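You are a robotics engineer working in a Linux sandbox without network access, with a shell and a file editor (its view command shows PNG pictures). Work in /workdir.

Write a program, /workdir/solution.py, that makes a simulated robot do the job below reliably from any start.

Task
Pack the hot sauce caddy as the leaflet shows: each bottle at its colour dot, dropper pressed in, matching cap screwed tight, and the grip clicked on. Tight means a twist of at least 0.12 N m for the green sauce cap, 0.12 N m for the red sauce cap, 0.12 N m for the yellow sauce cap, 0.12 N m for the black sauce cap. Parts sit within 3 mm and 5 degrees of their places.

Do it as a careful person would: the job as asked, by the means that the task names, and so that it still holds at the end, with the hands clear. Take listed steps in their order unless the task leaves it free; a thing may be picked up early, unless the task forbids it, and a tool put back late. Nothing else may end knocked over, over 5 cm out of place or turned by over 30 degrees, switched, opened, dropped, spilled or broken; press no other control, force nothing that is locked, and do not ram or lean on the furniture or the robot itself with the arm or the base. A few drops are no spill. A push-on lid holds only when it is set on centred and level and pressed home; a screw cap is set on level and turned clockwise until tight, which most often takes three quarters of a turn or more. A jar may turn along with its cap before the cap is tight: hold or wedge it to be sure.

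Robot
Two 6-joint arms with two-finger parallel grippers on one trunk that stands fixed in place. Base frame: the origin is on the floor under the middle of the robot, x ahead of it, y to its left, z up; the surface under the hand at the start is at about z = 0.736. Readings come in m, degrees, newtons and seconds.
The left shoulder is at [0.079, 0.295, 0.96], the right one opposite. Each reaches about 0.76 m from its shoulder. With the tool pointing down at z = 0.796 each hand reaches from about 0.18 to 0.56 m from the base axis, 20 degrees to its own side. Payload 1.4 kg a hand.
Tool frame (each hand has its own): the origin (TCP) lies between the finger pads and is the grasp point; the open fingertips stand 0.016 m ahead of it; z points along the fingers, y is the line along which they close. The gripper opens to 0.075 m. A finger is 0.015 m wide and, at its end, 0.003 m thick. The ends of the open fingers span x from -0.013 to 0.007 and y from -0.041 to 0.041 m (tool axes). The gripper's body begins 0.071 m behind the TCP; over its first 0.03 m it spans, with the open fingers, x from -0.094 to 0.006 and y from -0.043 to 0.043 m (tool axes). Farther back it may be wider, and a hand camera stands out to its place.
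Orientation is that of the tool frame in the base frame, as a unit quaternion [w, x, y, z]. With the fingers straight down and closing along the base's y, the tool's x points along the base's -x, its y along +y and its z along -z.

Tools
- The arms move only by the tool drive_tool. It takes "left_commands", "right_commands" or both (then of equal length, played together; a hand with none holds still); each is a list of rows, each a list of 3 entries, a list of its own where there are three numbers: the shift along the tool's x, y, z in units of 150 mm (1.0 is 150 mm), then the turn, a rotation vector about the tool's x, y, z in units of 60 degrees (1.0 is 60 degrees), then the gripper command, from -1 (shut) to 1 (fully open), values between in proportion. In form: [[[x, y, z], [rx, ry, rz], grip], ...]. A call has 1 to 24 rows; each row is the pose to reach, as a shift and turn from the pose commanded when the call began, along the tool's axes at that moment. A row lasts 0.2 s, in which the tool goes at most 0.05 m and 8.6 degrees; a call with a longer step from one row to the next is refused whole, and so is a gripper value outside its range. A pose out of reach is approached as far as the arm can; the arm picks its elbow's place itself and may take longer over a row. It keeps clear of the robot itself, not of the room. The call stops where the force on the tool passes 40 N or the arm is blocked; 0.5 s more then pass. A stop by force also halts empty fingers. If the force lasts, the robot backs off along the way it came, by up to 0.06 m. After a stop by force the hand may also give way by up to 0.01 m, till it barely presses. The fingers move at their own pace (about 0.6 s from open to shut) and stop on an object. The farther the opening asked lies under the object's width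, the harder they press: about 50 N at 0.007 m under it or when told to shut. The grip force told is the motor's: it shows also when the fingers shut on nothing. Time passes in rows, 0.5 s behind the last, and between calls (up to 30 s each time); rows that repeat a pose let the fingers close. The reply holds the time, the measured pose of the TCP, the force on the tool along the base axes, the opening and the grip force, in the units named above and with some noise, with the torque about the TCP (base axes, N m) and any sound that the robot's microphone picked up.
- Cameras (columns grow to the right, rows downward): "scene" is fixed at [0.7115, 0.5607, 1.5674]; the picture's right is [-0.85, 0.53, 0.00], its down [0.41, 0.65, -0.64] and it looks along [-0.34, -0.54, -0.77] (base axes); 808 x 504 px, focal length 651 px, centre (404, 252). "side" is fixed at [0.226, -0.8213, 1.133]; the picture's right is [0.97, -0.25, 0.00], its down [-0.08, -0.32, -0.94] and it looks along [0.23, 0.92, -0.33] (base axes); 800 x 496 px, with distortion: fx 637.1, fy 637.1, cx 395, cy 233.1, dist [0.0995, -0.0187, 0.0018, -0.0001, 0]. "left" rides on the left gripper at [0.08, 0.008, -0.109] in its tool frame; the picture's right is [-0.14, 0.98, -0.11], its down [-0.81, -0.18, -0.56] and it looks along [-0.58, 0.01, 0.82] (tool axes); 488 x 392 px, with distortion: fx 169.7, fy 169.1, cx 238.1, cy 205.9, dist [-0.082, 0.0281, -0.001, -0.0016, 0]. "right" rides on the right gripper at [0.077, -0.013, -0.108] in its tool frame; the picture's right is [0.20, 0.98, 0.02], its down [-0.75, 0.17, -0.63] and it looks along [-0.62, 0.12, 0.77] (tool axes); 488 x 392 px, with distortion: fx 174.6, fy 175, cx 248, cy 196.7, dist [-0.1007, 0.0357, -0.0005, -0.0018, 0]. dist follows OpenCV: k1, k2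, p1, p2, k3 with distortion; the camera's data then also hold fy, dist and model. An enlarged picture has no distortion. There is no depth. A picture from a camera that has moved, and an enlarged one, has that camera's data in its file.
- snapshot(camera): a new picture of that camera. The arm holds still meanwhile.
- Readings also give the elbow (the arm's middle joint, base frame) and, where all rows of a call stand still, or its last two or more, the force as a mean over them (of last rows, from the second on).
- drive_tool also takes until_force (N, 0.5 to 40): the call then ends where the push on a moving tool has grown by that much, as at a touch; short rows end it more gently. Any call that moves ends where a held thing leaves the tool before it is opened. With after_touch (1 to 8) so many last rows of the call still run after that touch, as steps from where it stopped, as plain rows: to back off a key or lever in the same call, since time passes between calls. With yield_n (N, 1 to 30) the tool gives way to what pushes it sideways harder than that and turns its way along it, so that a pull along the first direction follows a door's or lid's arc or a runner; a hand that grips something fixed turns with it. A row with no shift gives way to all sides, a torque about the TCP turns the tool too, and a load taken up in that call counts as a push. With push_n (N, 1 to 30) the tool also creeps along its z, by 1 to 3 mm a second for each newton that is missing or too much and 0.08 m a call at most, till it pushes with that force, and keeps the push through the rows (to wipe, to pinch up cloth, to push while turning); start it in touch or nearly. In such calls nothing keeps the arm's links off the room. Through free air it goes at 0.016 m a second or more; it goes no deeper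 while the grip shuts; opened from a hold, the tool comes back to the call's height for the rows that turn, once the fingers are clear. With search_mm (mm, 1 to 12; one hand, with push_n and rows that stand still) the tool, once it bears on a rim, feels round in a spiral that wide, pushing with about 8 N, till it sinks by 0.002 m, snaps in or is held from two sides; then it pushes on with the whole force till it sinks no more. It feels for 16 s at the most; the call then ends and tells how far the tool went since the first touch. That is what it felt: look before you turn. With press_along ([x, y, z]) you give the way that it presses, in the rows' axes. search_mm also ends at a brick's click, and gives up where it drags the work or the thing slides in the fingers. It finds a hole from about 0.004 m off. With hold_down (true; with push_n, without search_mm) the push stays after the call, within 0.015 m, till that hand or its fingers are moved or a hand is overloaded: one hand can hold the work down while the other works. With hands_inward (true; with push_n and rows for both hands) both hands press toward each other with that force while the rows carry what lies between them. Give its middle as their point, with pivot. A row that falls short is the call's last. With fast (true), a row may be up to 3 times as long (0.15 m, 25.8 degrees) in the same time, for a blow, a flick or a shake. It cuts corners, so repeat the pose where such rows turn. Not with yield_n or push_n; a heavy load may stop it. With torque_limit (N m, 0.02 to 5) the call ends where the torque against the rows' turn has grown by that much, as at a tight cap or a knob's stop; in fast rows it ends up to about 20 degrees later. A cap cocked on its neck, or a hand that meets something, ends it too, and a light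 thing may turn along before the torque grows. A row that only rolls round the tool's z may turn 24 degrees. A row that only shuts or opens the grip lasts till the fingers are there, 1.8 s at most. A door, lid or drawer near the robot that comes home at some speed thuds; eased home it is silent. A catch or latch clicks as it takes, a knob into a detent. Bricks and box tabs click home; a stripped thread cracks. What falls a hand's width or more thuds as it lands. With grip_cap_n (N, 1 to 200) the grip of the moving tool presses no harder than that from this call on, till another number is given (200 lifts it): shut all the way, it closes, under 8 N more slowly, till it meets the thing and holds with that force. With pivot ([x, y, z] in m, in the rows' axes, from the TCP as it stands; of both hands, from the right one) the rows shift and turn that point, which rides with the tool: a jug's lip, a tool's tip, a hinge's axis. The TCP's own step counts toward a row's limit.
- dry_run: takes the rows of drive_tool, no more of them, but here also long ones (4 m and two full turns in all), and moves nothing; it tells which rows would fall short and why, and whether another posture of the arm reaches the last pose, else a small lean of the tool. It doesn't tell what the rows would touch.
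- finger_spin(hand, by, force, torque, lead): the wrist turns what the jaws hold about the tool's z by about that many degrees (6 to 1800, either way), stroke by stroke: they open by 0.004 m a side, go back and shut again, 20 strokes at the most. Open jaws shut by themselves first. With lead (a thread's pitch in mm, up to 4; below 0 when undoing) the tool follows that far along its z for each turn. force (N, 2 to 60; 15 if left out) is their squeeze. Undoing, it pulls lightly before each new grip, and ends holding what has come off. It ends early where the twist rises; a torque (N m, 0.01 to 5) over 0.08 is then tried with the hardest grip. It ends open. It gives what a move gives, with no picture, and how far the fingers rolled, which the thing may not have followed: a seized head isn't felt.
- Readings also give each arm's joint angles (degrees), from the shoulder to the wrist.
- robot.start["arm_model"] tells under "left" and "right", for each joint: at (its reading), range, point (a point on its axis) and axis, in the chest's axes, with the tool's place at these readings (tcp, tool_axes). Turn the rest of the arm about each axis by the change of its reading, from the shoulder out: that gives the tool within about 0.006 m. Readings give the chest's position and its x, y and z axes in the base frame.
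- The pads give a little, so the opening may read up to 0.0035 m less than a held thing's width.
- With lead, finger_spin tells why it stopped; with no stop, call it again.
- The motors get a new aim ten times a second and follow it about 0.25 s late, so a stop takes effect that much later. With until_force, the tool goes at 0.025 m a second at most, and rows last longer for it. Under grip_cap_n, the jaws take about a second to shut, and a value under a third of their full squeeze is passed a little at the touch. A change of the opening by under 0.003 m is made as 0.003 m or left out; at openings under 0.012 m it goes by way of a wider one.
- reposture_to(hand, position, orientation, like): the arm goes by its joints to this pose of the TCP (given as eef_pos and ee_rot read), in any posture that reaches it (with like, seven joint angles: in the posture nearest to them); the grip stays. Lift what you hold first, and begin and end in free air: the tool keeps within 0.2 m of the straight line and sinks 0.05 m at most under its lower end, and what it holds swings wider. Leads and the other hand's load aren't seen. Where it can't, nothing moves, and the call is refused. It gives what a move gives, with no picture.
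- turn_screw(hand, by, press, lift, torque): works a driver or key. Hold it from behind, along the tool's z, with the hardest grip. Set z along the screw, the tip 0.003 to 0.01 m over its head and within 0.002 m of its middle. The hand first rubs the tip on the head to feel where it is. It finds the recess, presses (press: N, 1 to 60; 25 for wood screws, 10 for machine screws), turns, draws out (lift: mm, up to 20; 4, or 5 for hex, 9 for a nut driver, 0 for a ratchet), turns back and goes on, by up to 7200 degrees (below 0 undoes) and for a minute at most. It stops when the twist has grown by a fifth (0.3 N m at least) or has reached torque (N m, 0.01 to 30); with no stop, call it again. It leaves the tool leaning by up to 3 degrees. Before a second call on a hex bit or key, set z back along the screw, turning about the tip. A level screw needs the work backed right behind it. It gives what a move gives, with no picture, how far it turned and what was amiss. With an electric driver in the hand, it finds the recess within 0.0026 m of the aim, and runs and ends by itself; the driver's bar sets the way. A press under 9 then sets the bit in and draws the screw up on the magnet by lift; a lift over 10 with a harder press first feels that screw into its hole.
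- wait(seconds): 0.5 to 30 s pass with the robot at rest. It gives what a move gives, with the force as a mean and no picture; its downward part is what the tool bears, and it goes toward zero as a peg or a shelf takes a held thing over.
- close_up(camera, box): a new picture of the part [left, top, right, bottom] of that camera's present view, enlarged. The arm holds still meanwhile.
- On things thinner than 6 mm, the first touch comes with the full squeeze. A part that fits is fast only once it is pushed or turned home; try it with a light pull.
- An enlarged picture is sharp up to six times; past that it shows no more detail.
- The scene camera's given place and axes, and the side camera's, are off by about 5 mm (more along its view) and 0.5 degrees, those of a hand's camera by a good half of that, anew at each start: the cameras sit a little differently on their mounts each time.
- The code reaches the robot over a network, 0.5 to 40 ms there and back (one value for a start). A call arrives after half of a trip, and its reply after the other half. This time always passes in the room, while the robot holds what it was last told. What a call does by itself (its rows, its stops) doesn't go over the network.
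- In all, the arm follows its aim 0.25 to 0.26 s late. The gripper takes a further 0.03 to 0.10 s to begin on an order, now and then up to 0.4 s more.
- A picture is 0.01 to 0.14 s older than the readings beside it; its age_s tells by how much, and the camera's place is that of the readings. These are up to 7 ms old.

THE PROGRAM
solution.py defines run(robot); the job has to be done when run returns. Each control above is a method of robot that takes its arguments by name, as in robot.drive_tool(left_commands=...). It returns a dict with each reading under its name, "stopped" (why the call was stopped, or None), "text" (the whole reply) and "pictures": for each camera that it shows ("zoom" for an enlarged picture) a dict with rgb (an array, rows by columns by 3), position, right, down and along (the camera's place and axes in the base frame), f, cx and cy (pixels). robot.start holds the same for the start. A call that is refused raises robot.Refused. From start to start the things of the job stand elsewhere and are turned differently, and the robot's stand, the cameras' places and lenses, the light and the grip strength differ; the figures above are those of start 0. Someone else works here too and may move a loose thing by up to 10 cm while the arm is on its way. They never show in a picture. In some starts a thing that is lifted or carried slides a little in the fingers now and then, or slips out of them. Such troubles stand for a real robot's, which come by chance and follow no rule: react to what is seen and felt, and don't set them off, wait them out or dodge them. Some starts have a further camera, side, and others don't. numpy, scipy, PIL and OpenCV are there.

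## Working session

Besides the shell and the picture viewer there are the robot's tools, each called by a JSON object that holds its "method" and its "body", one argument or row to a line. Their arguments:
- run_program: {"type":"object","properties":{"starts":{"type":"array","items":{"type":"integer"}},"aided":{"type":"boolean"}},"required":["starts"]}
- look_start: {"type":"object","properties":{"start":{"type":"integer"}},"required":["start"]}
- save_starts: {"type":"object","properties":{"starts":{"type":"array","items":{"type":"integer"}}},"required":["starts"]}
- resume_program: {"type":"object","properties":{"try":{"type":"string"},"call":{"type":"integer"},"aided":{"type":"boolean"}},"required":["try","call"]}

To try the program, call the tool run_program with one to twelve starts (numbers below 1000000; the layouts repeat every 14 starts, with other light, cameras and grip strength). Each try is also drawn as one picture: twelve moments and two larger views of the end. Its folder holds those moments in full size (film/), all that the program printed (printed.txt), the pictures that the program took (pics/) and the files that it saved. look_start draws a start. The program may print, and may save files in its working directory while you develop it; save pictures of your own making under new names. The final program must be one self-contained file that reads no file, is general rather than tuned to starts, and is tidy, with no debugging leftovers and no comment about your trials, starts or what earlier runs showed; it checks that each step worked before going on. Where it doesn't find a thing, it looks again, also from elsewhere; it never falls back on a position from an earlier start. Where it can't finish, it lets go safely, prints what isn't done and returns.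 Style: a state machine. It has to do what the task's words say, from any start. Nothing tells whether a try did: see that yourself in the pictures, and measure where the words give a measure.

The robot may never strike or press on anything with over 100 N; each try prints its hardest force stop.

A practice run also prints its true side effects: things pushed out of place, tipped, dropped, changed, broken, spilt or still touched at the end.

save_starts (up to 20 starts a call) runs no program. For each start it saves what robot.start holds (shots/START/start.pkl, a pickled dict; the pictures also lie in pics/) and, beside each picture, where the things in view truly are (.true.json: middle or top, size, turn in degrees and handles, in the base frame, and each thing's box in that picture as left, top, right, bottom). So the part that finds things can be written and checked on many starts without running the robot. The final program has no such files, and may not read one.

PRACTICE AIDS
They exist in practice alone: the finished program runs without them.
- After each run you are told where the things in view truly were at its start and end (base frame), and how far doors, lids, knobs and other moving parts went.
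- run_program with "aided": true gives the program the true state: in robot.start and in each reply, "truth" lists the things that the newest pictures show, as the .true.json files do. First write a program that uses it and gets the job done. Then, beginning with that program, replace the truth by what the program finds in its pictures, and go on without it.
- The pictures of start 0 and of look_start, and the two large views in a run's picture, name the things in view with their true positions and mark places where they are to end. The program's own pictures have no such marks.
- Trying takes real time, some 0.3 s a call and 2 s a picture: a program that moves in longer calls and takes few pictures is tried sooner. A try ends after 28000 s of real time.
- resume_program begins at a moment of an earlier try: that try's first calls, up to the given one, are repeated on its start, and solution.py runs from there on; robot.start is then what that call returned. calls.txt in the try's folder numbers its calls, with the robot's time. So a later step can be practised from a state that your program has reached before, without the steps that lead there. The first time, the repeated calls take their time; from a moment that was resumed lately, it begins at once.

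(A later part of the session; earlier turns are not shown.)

```bash
cd /workdir && ls && wc -l src/*.py
```

```text
L
__pycache__
armerr.py
armerr2.py
build.py
dev_util.py
devlib.py
dims.json
ed.py
finger.json
fitfinger.py
fitshapes.py
flip.txt
kin.py
loadsrc.py
m.py
mont.py
mv.py
noside.txt
ov.py
pics
resume.txt
runs
shots
solution.py
src
start0
tmp
   105 src/00_base.py
   115 src/10_shape.py
   402 src/20_vision.py
   316 src/30_kit.py
   332 src/40_arm.py
   222 src/50_station.py
   165 src/55_search.py
   306 src/60_plan.py
   338 src/70_skills.py
   271 src/80_job.py
  2572 total
```

```bash
cd /workdir && cat src/80_job.py
```

```text
# ---------------------------------------------------------------- the job

class State(Enum):
    SURVEY = auto()
    CADDY = auto()
    DOTS = auto()
    DIVIDERS = auto()
    BOTTLES = auto()
    DROPPERS = auto()
    CAPS = auto()
    TIGHTEN = auto()
    GRIP = auto()
    INSPECT = auto()
    RECOVER = auto()
    GIVE_UP = auto()
    DONE = auto()


class Job:
    """The state machine. Each state does one piece of work, checks it, and names the next state."""

    TRIES, TROUBLES = 10, 25

    def __init__(self, robot):
        self.robot, self.station = robot, Station(robot)
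        self.worker = Worker(self.station)
        self.planner = self.worker.planner
        self.tries, self.troubles, self.eyes = Counter(), 0, []
        self.berth, self.votes = None, np.zeros((len(CELLS), len(COLOURS)))

    def run(self, state=State.SURVEY):
        while state is not State.DONE:
            checkpoint(self, state)  # DEV
            try:
                state = getattr(self, state.name.lower())()
            except (Trouble, self.robot.Refused) as trouble:
                print(f"{state.name}: {trouble}")
                debug("TROUBLE", state.name, trouble)  # DEV
                self.troubles += 1
                if state is State.GIVE_UP:
                    break
                state = State.RECOVER if self.troubles < self.TROUBLES else State.GIVE_UP
        print("Not done: " + ", ".join(self.undone()) if self.undone() else "The caddy is packed.")

    def undone(self):
        return [f"{part} (not tight)" if part.fitted else str(part) for part in self.station.parts
                if part.base and not part.done]

    def survey(self):
        """Looks over the table from a new vantage, checks what is known and searches for what isn't."""
        station, worker, first = self.station, self.worker, not self.eyes
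        for arm in station.arms:
            arm.opening = arm.opening if arm.held else 0.04
            worker.travel(arm, self.planner.vantage(arm, station.workspace(0.1), self.eyes[-6:]))
            self.eyes.append(arm.mount.world()[:3, 3])
            if first:
                station.calibrate_mount(arm)
        worker.arm = None
        for part in station.known():
            if part.kind.grasps and part.known and not part.done and part.frame.parent not in station.arms:
                self.check_on(part)
        missing = [part for part in station.parts if not part.found]
        if any(part.kind.grasps for part in missing):
            search = Search(station)
            for part in missing:
                search.find(part)
                debug("found" if part.found else "MISSING", versus(station, part))  # DEV
        again = first and not all(part.found for part in station.parts if part.kind.grasps)
        return State.SURVEY if again else State.CADDY

    def check_on(self, part):
        """Looks for a loose part at and near its last place, and notes if it is gone."""
        station = self.station
        if not self.worker.sight(part):
            part.frame.loosen(spread(5, 4, 0.25 / part.radius, 0.3 / part.radius) * (part.kind not in GROUNDED))
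            part.found = station.locate(part, station.photograph(part, []), least=2) > 0
        if part is station.caddy and not part.found and not station.low.entered:
            part.fitted = False
        if part.entered and not (part.found and part.in_seat()):
            part.entered = part.fitted = False
            station.attach(part, station.table, spread(1, 1, 2, 2))

    def caddy(self):
        """Brings the caddy to where both hands can work on it."""
        caddy, worker = self.station.caddy, self.worker
        if not caddy.found:
            raise Trouble("the caddy isn't in sight")
        if not caddy.fitted:
            if caddy.frame.parent is self.station.table:
                self.berth = self.planner.berthing()
                debug("berth %.1f" % self.berth.cost, self.berth.goal[:3, 3] / MM, heading(self.berth.goal[:3, 0]) / DEG) if np.isfinite(self.berth.cost) else 0  # DEV
                worker.take(caddy, self.berth)
            worker.engage(self.berth.arm)
            worker.put_down(self.berth.goal)
            caddy.fitted, worker.arm = True, None
        return State.DOTS

    def dots(self):
        """Reads the colour dots on the caddy's floor and walls, and so gives each bottle its place."""
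        station, caddy = self.station, self.station.caddy
        if any(bottle.place[:2].any() for bottle in station.bottles):
            return State.DIVIDERS
        views = station.photograph(caddy, [])
        for votes, cell in zip(self.votes, CELLS):
            colours = station.colours(apply(caddy.sized, DOTS * (*cell, 1)), views)
            votes += np.bincount(np.argmax([likeness(colours, colour) for colour in COLOURS], 0), minlength=len(COLOURS))
        orders = sorted((self.votes[order, range(len(order))].sum(), order)
                        for order in itertools.permutations(range(len(CELLS))))
        debug("dots", self.votes.tolist(), orders[-2:])  # DEV
        if orders[-1][0] - orders[-2][0] < 8:
            raise Trouble("the colour dots can't be told apart")
        for bottle, k in zip(station.bottles, orders[-1][1]):
            bottle.place[:2] = np.multiply(CELLS[k], (DOT_X, DOT_Y))
        return State.DIVIDERS

    def dividers(self):
        return State.DIVIDERS if self.fit_next([self.station.low, self.station.tall]) else State.BOTTLES

    def bottles(self):
        return State.BOTTLES if self.fit_next(self.easiest_first(self.station.bottles)) else State.DROPPERS

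    def droppers(self):
        return State.DROPPERS if self.fit_next(self.easiest_first(self.station.droppers)) else State.CAPS

    def caps(self):
        if any(cap.fitted and not cap.tight for cap in self.station.caps):
            return State.TIGHTEN
        return State.CAPS if self.fit_next(self.easiest_first(self.station.caps)) else State.GRIP

    def tighten(self):
        """One hand holds a bottle while the other screws its cap tight."""
        worker, cap = self.worker, next(cap for cap in self.station.caps if cap.fitted and not cap.tight)
        self.count_try(cap)
        bottle, plan = cap.base, self.planner.screwing(cap)
        if not np.isfinite(plan.cost):
            raise Trouble(f"the hands can't get at the {cap}")
        debug("screwing", cap, plan.turner.side, "cost %.1f slant %.0f stroke %d" % (plan.cost, 180 - tilt_of(plan.stroke[0]) / DEG, 5 * len(plan.stroke) - 5))  # DEV
        worker.grasp(bottle, plan)
        worker.screw(cap, plan)
        worker.arm = plan.arm
        worker.let_go()
        worker.require(bottle.base, bottle)
        self.judge(bottle)
        return State.BOTTLES

    def grip(self):
        return State.GRIP if self.fit_next([self.station.grip]) else State.INSPECT

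    def inspect(self):
        """With the hands clear, checks once more what may have shifted."""
        station, worker = self.station, self.worker
        for arm in station.arms:
            worker.stand_aside(arm)
        worker.sight(station.caddy)
        for part in (station.tall, station.grip, *station.bottles):
            if worker.sight(part):
                self.judge(part)
        return State.DIVIDERS if self.undone() else State.DONE

    def recover(self):
        """Backs the hands off, the upper one first, and notes what they have lost."""
        station, worker = self.station, self.worker
        station.call("wait", seconds=1)
        station.mishaps += [arm.world() for arm in station.arms]
        for arm in sorted(station.arms, key=lambda arm: -arm.world()[2, 3]):
            worker.arm, part = arm, arm.held
            arm.regain_aim()
            if part and arm.gap < min(0.5 * arm.width, 3 * MM):
                debug("LOST", part)  # DEV
                station.attach(part, station.table, spread(1, 1, 1, 1))
                part.found, arm.held = False, None
            if arm.held:
                worker.draw_back()
            else:
                worker.let_go()
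                if station.caddy.found:
                    worker.stand_aside(arm)
        worker.arm = None
        return State.CADDY if any(arm.held for arm in station.arms) and worker.sight(station.caddy) else State.SURVEY

    def give_up(self):
        """Lets go safely and takes the hands clear."""
        for arm in sorted(self.station.arms, key=lambda arm: -arm.world()[2, 3]):
            self.worker.arm = arm
            arm.regain_aim()
            self.worker.put_aside() if arm.held else self.worker.let_go()
            self.worker.stand_aside(arm)
        return State.DONE

    # fitting one part

    @staticmethod
    def easiest_first(parts):
        return sorted(parts, key=lambda part: (not isinstance(part.frame.parent, Arm), not part.entered, not part.found,
                                               tilt_of(part.pose) > 10 * DEG, part.centre[0]))

    def count_try(self, part):
        self.tries[part] += 1
        if self.tries[part] > self.TRIES:
            self.troubles = self.TROUBLES
            raise Trouble(f"the {part} has been tried too often")

    def fit_next(self, parts):
        """Has one go at the first of some parts that isn't in its place; tells whether there was one."""
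        worker, part = self.worker, next((part for part in parts if not part.fitted), None)
        if not part:
            return False
        self.count_try(part)
        if not part.found:
            raise Trouble(f"the {part} isn't in sight")
        if part.entered and part.fitting.clicks:
            worker.push_home(part)
        elif self.fetch(part):
            worker.insert()
        self.judge(part)
        return True

    def fetch(self, part):
        """Takes a part so that it can go to its seat, or else makes that easier; tells which."""
        worker, planner = self.worker, self.planner
        for arm in self.station.arms:
            if arm.held:
                worker.engage(arm)
                afresh = self.tries[part] % 3 == 0 and part.kind is not TALL_DIVIDER
                if arm.held is part and not afresh and np.isfinite(planner.seating(arm)).any():
                    return True
                worker.put_aside()
        direct = planner.delivery(part)
        if direct.cost > 4 and self.make_way(part):
            return False
        plan = direct if direct.cost < 7 or part.entered else min(direct, planner.staging(part), key=lambda p: p.cost)
        debug("fetch", part, "direct %.1f plan %.1f" % (direct.cost, plan.cost), *((plan.arm.side, plan.hold[:3, 3] / MM, "slant %.0f" % (180 - tilt_of(plan.hold) / DEG), "goal", plan.goal[:3, 3] / MM, plan.goal[2, :3]) if np.isfinite(plan.cost) else ()))  # DEV
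        worker.take(part, plan)
        if plan is not direct:
            worker.put_down(plan.goal)
        return plan is direct

    def make_way(self, part):
        """Moves a loose neighbour aside if a part is much easier to take without it; tells whether it did."""
        station, effort = self.station, self.planner.effort(part)
        for other in station.known():
            loose = other.base and not other.entered and other not in (part, station.tall, station.low)
            if loose and norm((other.centre - part.centre)[:2]) < 0.14:
                if Planner(station, without=other).effort(part) < min(effort - 2.5, 0.7 * effort):
                    plan = self.planner.staging(other, shun=(part, station.caddy))
                    debug("make way", other, plan.cost)  # DEV
                    if np.isfinite(plan.cost):
                        self.worker.take(other, plan)
                        self.worker.put_down(plan.goal)
                        return True
        return False

    def judge(self, part):
        """Notes whether a part sits well, and if so, ties it to its seat."""
        misfit, seat = part.misfit(), part.seat
        home = part.clicked or misfit.above < (0.9 if part.fitting.clicks else 2.4) * MM
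        part.entered = part.entered and part.in_seat()
        centred = misfit.aside < np.interp(self.tries[part], (3, 8), (2 * MM, 2.8 * MM))
        part.fitted = part.entered and home and centred and misfit.tilt < 4 * DEG
        debug("judge", part, part.fitted, offset(part))  # DEV
        if part.fitted and part.kind is not TALL_DIVIDER:
            aside = (inv(seat) @ part.pose)[:3, 3] * [1, 1, 0] * (part.kind is BOTTLE)
            self.station.attach(part, part.base.frame, part.play / 3, seat @ pose(p=aside))
        elif not part.entered:
            self.station.attach(part, self.station.table, spread(1, 1, 1, 1))


def run(robot):
    Job(robot).run()
```

```bash
cd /workdir && cat src/70_skills.py
```

```text
# ---------------------------------------------------------------- moving, taking and setting down

IN_HAND = np.array([1.5 * MM, 0.4 * MM, 1.5 * MM, 0.7 * DEG, 2.5 * DEG, 0.7 * DEG])
TIGHT = 0.22  # N m; well over what is asked, as the reading is rough


class Worker:
    """The skills that all steps share. One arm works while the other stands aside and watches."""

    def __init__(self, station):
        self.station, self.planner, self.arm, self.turn = station, Planner(station), None, np.eye(4)

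    # moving

    def travel(self, arm, goal):
        if arm.lost_aim:
            arm.regain_aim()
        path, pace = [arm.q], 0.025 if arm.held else 0.034
        for q in self.planner.route(arm, goal):
            share = np.linspace(0, 1, int(arm.sweep(path[-1], q) / pace) + 3)[1:, None]
            path += list(path[-1] + (q - path[-1]) * (share - np.sin(2 * np.pi * share) / 10))
        arm.follow(path)

    def stand_aside(self, arm):
        points = apply(self.station.caddy.pose, corners((-0.07, 0, 0.07), (-0.07, 0, 0.07), (0.05, 0.12, 0.19)))
        self.travel(arm, self.planner.vantage(arm, points))

    def engage(self, arm):
        if self.arm is not arm:
            self.stand_aside(self.station.partner(arm))
        self.arm = arm

    def glide(self, T, pace=0.012, **options):
        """Moves the tool straight to a pose."""
        arm, start = self.arm, self.arm.world()
        turn, shift = to_rotvec(T[:3, :3] @ start[:3, :3].T), T[:3, 3] - start[:3, 3]
        shares = np.linspace(0, 1, int(max(norm(shift), 0.15 * norm(turn)) / pace) + 2)[1:]
        arm.follow([arm.solve(pose(to_matrix(turn * s) @ start[:3, :3], start[:3, 3] + shift * s)) for s in shares],
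                   **options)

    def set_fingers(self, opening, force=200):
        self.arm.opening = min(opening, WIDEST)
        self.arm.send([self.arm.q + self.arm.lead(self.arm.q, 0) + self.arm.push] * 5, grip_cap_n=force)

    def let_go(self, rise=0.045):
        """Stops pressing, opens the fingers a little and raises the hand."""
        arm = self.arm
        arm.follow([arm.q] * 2, rest=0)
        self.set_fingers(max(arm.opening, arm.ajar))
        arm.held, arm.ajar = None, 0.0
        self.glide(lifted(arm.world(), 0.02), 0.007)
        arm.follow(np.linspace(arm.q, self.planner.raised(arm, arm.q, rise - 0.02), 3)[1:])

    def draw_back(self):
        """Lifts the held part out of its seat or off what it touches, and looks which way round it is."""
        arm, part = self.arm, self.arm.held
        if part.base and part.in_seat():
            self.glide(shifted(arm.world(), (part.depth - part.misfit().above) * UP), 0.005)
        arm.follow(np.linspace(arm.q, self.planner.raised(arm, arm.q, 0.02), 4)[1:])
        if part.kind.mouth and self.sight(part):
            self.station.find_mouth(part)

    # seeing

    def sight(self, part, looseness=1.0):
        """Locates a part that may have shifted a little, also by what is fitted to it; tells whether it is there."""
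        station = self.station
        play = IN_HAND if part.frame.parent in station.arms else part.play
        tops = [top for top in station.caps + station.droppers if top.base is part and top.fitted][:1]
        for times in (looseness, 3):
            part.frame.loosen(play * times)
            seen = station.look(*tops, part)
            if seen[0] or seen[-1] > sum(top.kind is CAP for top in tops):
                return True
        return False

    def require(self, *parts, looseness=1.0):
        """Locates parts; for a fitted one that can't be seen, its base will do."""
        for part in parts:
            while not self.sight(part, looseness):
                if not (part.base and part.fitted):
                    raise Trouble(f"the {part} isn't where it was")
                part = part.base
            if part.unsure and self.station.find_mouth(part):
                raise Trouble(f"the {part} is the other way round")

    # taking

    def grasp(self, part, plan):
        """Brings the open hand over a part, makes sure that the part is still there, and shuts the fingers on it."""
        self.engage(plan.arm)
        arm = self.arm
        arm.opening = min(plan.width + TAKING_GAP, WIDEST)
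        planned = part.pose
        self.travel(arm, self.planner.raised(arm, arm.solve(planned @ plan.hold), 0.045))
        self.require(part)
        if tilt_of(inv(planned) @ part.pose) > 20 * DEG:
            raise Trouble(f"the {part} lies another way round")
        self.glide(lifted(part.pose @ plan.hold, 0.025), 0.008, free=True)
        self.glide(part.pose @ plan.hold, 0.006, free=True)
        if part.kind.small:
            self.require(part, looseness=0.1)
        self.pinch(part, part.pose @ plan.hold, plan.width)
        debug("grasp", versus(self.station, part), "gap %.1f of %.1f" % (arm.gap / MM, plan.width / MM))  # DEV

    def pinch(self, part, tool, width, force=200):
        """Shuts the fingers on a part once the tool has got to a pose."""
        arm = self.arm
        arm.settle(tool, 0.8 * MM)
        arm.ajar = arm.opening
        self.set_fingers(0, force)
        if abs(arm.gap + 0.5 * MM - width) > 3 * MM:
            raise Trouble(f"the fingers missed the {part}")

    def hold(self, part, plan):
        """Notes that the fingers have centred a part between them."""
        arm = self.arm
        T = inv(arm.world()) @ part.pose
        pinch, R = apply(plan.hold, [PAD])[0], swing(T[:3, :3] @ plan.hold[:3, 1], [0, 1, 0]) @ T[:3, :3]
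        T = pose(R, apply(T, [pinch])[0] * [1, 0, 1] - R @ pinch)
        self.station.attach(part, arm, IN_HAND, arm.world() @ T)
        arm.held, arm.width, arm.ajar, part.entered = part, arm.gap, arm.gap + LEAVING_GAP + 2 * MM, False

    def take(self, part, plan):
        if not np.isfinite(plan.cost):
            part.found = part.entered
            raise Trouble(f"no hand can move the {part} as it seems to lie")
        self.grasp(part, plan)
        if part.kind in (CADDY, BOTTLE, CAP) and not part.entered:
            self.station.spots.append(part.spot())
        self.hold(part, plan)
        T = part.frame.T  # DEV
        self.glide(lifted(self.arm.world(), plan.rise), 0.006)
        self.require(part, looseness=0)
        debug("held", versus(self.station, part), to_rotvec(part.frame.T[:3, :3] @ T[:3, :3].T) / DEG, (part.frame.T - T)[:3, 3] / MM)  # DEV

    # setting down

    def tool_for(self, goal):
        """The tool pose that puts the held part at a pose."""
        return goal @ inv(self.arm.held.frame.local())

    def cheapest(self, costs):
        """Which goal, and which turn of the held part about its axis, has the least of some costs."""
        if not np.isfinite(costs).any():
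            raise Trouble(f"the {self.arm.held} can't be set down as it is held")
        best = costs.min(1).argmin()
        return best, self.arm.held.kind.turns[costs[best].argmin()]

    def put_down(self, goal):
        """Sets the held part down at a pose in the table's frame."""
        station, arm, part = self.station, self.arm, self.arm.held
        goal = goal @ self.cheapest(self.planner.leaving(arm, [station.table.world() @ goal], 0.012))[1]
        self.travel(arm, arm.solve(self.tool_for(shifted(station.table.world() @ goal, 0.018 * UP))))
        self.sight(part)
        goal = station.table.world() @ goal
        self.glide(self.tool_for(shifted(goal, 5 * MM * UP)), 0.005, free=True)
        arm.settle(self.tool_for(shifted(goal, 5 * MM * UP)), MM, self.foot())
        self.glide(self.tool_for(shifted(goal, -2 * MM * UP)), 0.003)
        station.attach(part, station.table, spread(2, 0, 0, 2) if part.kind in GROUNDED else spread(2, 1, 1, 2), goal)
        self.let_go()
        self.require(part)
        debug("put down", versus(station, part))  # DEV

    def put_aside(self):
        """Puts the held part on the free spot that suits the arm best, upright if it can."""
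        stops = self.planner.stops(self.arm.held)
        best, _ = self.cheapest(self.planner.leaving(self.arm, stops, 0.012) - 4 * stops[:, 2:3, 2])
        self.put_down(inv(self.station.table.world()) @ stops[best])

    def foot(self):
        """Points round the lower end of the held part, in the tool's axes."""
        part = self.arm.held
        x, y, _ = part.shape.vertices.max(0) * part.scale
        return apply(part.frame.local(), corners((-x, x), (-y, y), (0,)))

    def over_seat(self, height, aside=(0, 0, 0)):
        """The tool pose that has the held part over its seat."""
        return self.tool_for(self.arm.held.seat @ pose(p=aside + height * UP) @ self.turn)

    def swing_down(self, depth):
        return np.eye(6)[1] * depth / self.arm.levers(self.arm.q, self.foot().mean(0))[1]

    def dip(self, height):
        """Swings the held part down to a height over its seat."""
        drop = max(self.arm.held.misfit().above - height, MM)
        self.arm.follow(np.linspace(self.arm.q, self.arm.q + self.swing_down(drop), 4)[1:])

    def poise(self, entry, looseness=1):
        """Holds the part just off a tool pose, so that the shoulder alone can swing it down there."""
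        arm, foot = self.arm, self.foot()
        q = arm.rough_solve(entry, 5)
        above = arm.predict(q - self.swing_down(2.5 * MM))
        way = unit((apply(above, foot) - apply(arm.predict(q), foot)).mean(0))
        arm.settle(above, looseness * arm.held.fitting.play * MM, foot, 0.8 * way, patience=8)

    def line_up(self):
        """Holds the part over its seat, by sight."""
        arm, part = self.arm, self.arm.held
        off_divider = (part.place + part.base.place) * MM * (0, 0.3, 0)
        self.travel(arm, self.planner.raised(arm, arm.solve(self.over_seat(part.depth, off_divider)), 0.018))
        self.require(part.base, part)
        self.glide(self.over_seat(part.depth + 0.009), 0.004, free=True)
        self.poise(self.over_seat(part.depth))
        for looseness in (0.2, 0.1, 0.1):
            self.require(part.base, part, looseness=looseness)
            debug("line_up", offset(part), versus(self.station, part), "||", versus(self.station, part.base))  # DEV
            seen_at = arm.q
            self.poise(self.over_seat(part.depth), 2)
            if np.array_equal(arm.q, seen_at):
                break

    def peck(self, tries=8):
        """Dips the held part at the opening of its seat, a little elsewhere each time, until it goes in."""
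        arm, part = self.arm, self.arm.held
        for attempt in range(tries):
            aside = part.fitting.play * MM * np.sqrt(max(attempt - 1, 0)) * rot(2, 2.4 * attempt)[:, 0]
            self.poise(self.over_seat(part.depth, aside))
            for dip in (4.5 * MM, 5.5 * MM):
                self.dip(min(part.misfit().above, part.depth) - dip)
                debug("peck", attempt, offset(part), "of %.1f" % (part.depth / MM), arm.force)  # DEV
                misfit = part.misfit()
                if misfit.above < part.depth - min(2.5 * MM, 0.35 * part.depth) and misfit.aside < 5 * MM:
                    return
            arm.follow([arm.q - self.swing_down(3.5 * MM)])
        raise Trouble(f"the {part} doesn't enter its seat")

    def press(self, part, most):
        """Presses down on a part; on one that clicks home, harder and harder till it does."""
        arm, clicks = self.arm, part.fitting.clicks
        for force in np.linspace(0, most, most // 3 + 1)[1:] if clicks else [most]:
            arm.follow([arm.q] * 3, arm.exerting(arm.q, -force * UP, part.centre))
            debug("press %d" % force, offset(part), arm.force, self.station.sounds)  # DEV
            if clicks and any("snap" in sound or "click" in sound for sound in self.station.sounds):
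                part.clicked = True
                return

    def insert(self):
        """Puts the held part into its seat and lets go."""
        arm, part = self.arm, self.arm.held
        if part.in_seat():
            best, self.turn = 0, pose(rot(2, heading((inv(part.seat) @ part.pose)[:3, 0])))
        else:
            best, self.turn = self.cheapest(self.planner.seating(arm))
            self.line_up()
            self.peck()
        release, part.unsure = part.releases[best], False
        self.station.sounds.clear()
        if part.kind is BOTTLE:
            self.glide(self.over_seat(3 * MM), 0.004)
            self.require(part.base, part, looseness=0.5)
            self.poise(self.over_seat(0), 0.8)
            self.dip(-MM)
        elif not part.fitting.clicks:
            self.glide(self.over_seat(release or -2 * MM), 0.004)
        if part.fitting.force and not release:
            self.press(part, part.fitting.force)
        debug("down", offset(part), arm.force)  # DEV
        x, y, above = (inv(part.seat) @ part.pose)[:3, 3] - release * UP
        if above > 0.012:
            raise Trouble(f"the {part} is stuck on its way in")
        if part.kind is BOTTLE:
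            place, doubt = (x, y, 0), spread(2, 0.15, 0.2, 0)
        else:
            place, doubt = (0, 0, max(above, 0)), spread(0.8, 2.5 + 0.25 * release / MM, 1, 1)
        self.station.attach(part, part.base.frame, doubt, part.seat @ pose(p=place) @ self.turn)
        part.entered = True
        self.let_go()
        self.require(part.base, part)
        debug("inserted", offset(part), versus(self.station, part), "||", versus(self.station, part.base))  # DEV

    def push_home(self, part):
        """Presses a part that stands in its seat with the tips of the shut fingers."""
        touches = from_above(0, 0, part.kind.height / MM, 0, slants=SLANTS[SLANTS >= 0])
        plan = self.planner.transfer(part, [part.pose], 0.02, 0, grasps=touches)
        if not np.isfinite(plan.cost):
            raise Trouble(f"no hand can press the {part}")
        self.engage(plan.arm)
        arm = self.arm
        arm.opening = 0
        self.travel(arm, self.planner.raised(arm, arm.solve(part.pose @ plan.hold), 0.02))
        self.require(part.base, part)
        self.glide(shifted(part.pose @ plan.hold, 3 * MM * UP), 0.005, free=True)
        arm.settle(shifted(part.pose @ plan.hold, 3 * MM * UP), 0.6 * MM)
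        self.station.sounds.clear()
        self.glide(shifted(part.pose @ plan.hold, -MM * UP), 0.003)
        self.press(part, 33)
        self.let_go()
        part.frame.loosen(spread(0.3, 2, 1, 0))
        self.require(part.base, part)

    # screwing

    def twist(self):
        """The torque about the upright that the tool meets."""
        return np.mean([self.station.call("wait", seconds=0.5)[self.arm.side + "_ft_torque"][2] for _ in range(3)])

    def turn_cap(self, cap, stroke, idle, pieces):
        """Makes a stroke, pressing down, and feels the twist after each piece of it; tells whether the cap is tight."""
        arm = self.arm
        for path in np.array_split([arm.solve(T) for T in stroke], pieces):
            arm.follow(path, [arm.exerting(q, -8 * UP, cap.centre) for q in path])
            debug("stroke", offset(cap), "twist %.2f idle %.2f gap %.1f" % (arm.torque[2] - idle, idle, arm.gap / MM), arm.force, versus(self.station, cap).split("|")[-1], versus(self.station, cap.base).split("|")[-1])  # DEV
            if arm.torque[2] - idle > 0.7 * TIGHT and self.twist() - idle > TIGHT:
                return True
        return False

    def screw(self, cap, plan):
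        """Turns a cap stroke by stroke till it is tight: with a light grip at first, and in short pieces at the end."""
        station, arm, force, width = self.station, plan.turner, 20, CAP_GRASPS[0].width * cap.scale
        self.arm, arm.opening = arm, width + RETURN_GAP
        self.travel(arm, self.planner.raised(arm, arm.solve(shifted(plan.stroke[0], cap.pose[:3, 3])), 0.035))
        self.require(cap.base, looseness=0.5)
        stroke = shifted(plan.stroke, cap.pose[:3, 3])
        arm.settle(arm.predict(self.planner.raised(arm, arm.solve(stroke[0]), 0.02)), MM, patience=2)
        self.glide(stroke[0], 0.006, free=True)
        arm.settle(stroke[0], 0.8 * MM, patience=2)
        arm.follow([arm.solve(T) for T in stroke])
        idle = self.twist()
        for _ in range(int(1500 * DEG / STROKE_STEP / (len(stroke) - 1))):
            arm.follow([arm.solve(T) for T in stroke[::-1]], free=True)
            cap.frame.loosen(spread(0.1, 0.8, 0.1, 0))
            cap.base.frame.loosen(spread(0.7, 0, 0.2, 0))
            station.look(cap)
            stroke = shifted(plan.stroke, cap.pose[:3, 3])
            down = cap.misfit().above < (SCREWED_DOWN + 1.5 - cap.place[2]) * MM * cap.scale
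            force += 5 * down
            self.pinch(cap, stroke[0], width, force)
            cap.tight = self.turn_cap(cap, stroke, idle, len(stroke) // 3 if down else 1) and down
            arm.follow([arm.q] * 2, rest=0)
            self.set_fingers(width + RETURN_GAP)
            if cap.tight:
                cap.place[2] = SCREWED_DOWN
                break
        self.let_go()
        self.stand_aside(arm)
```

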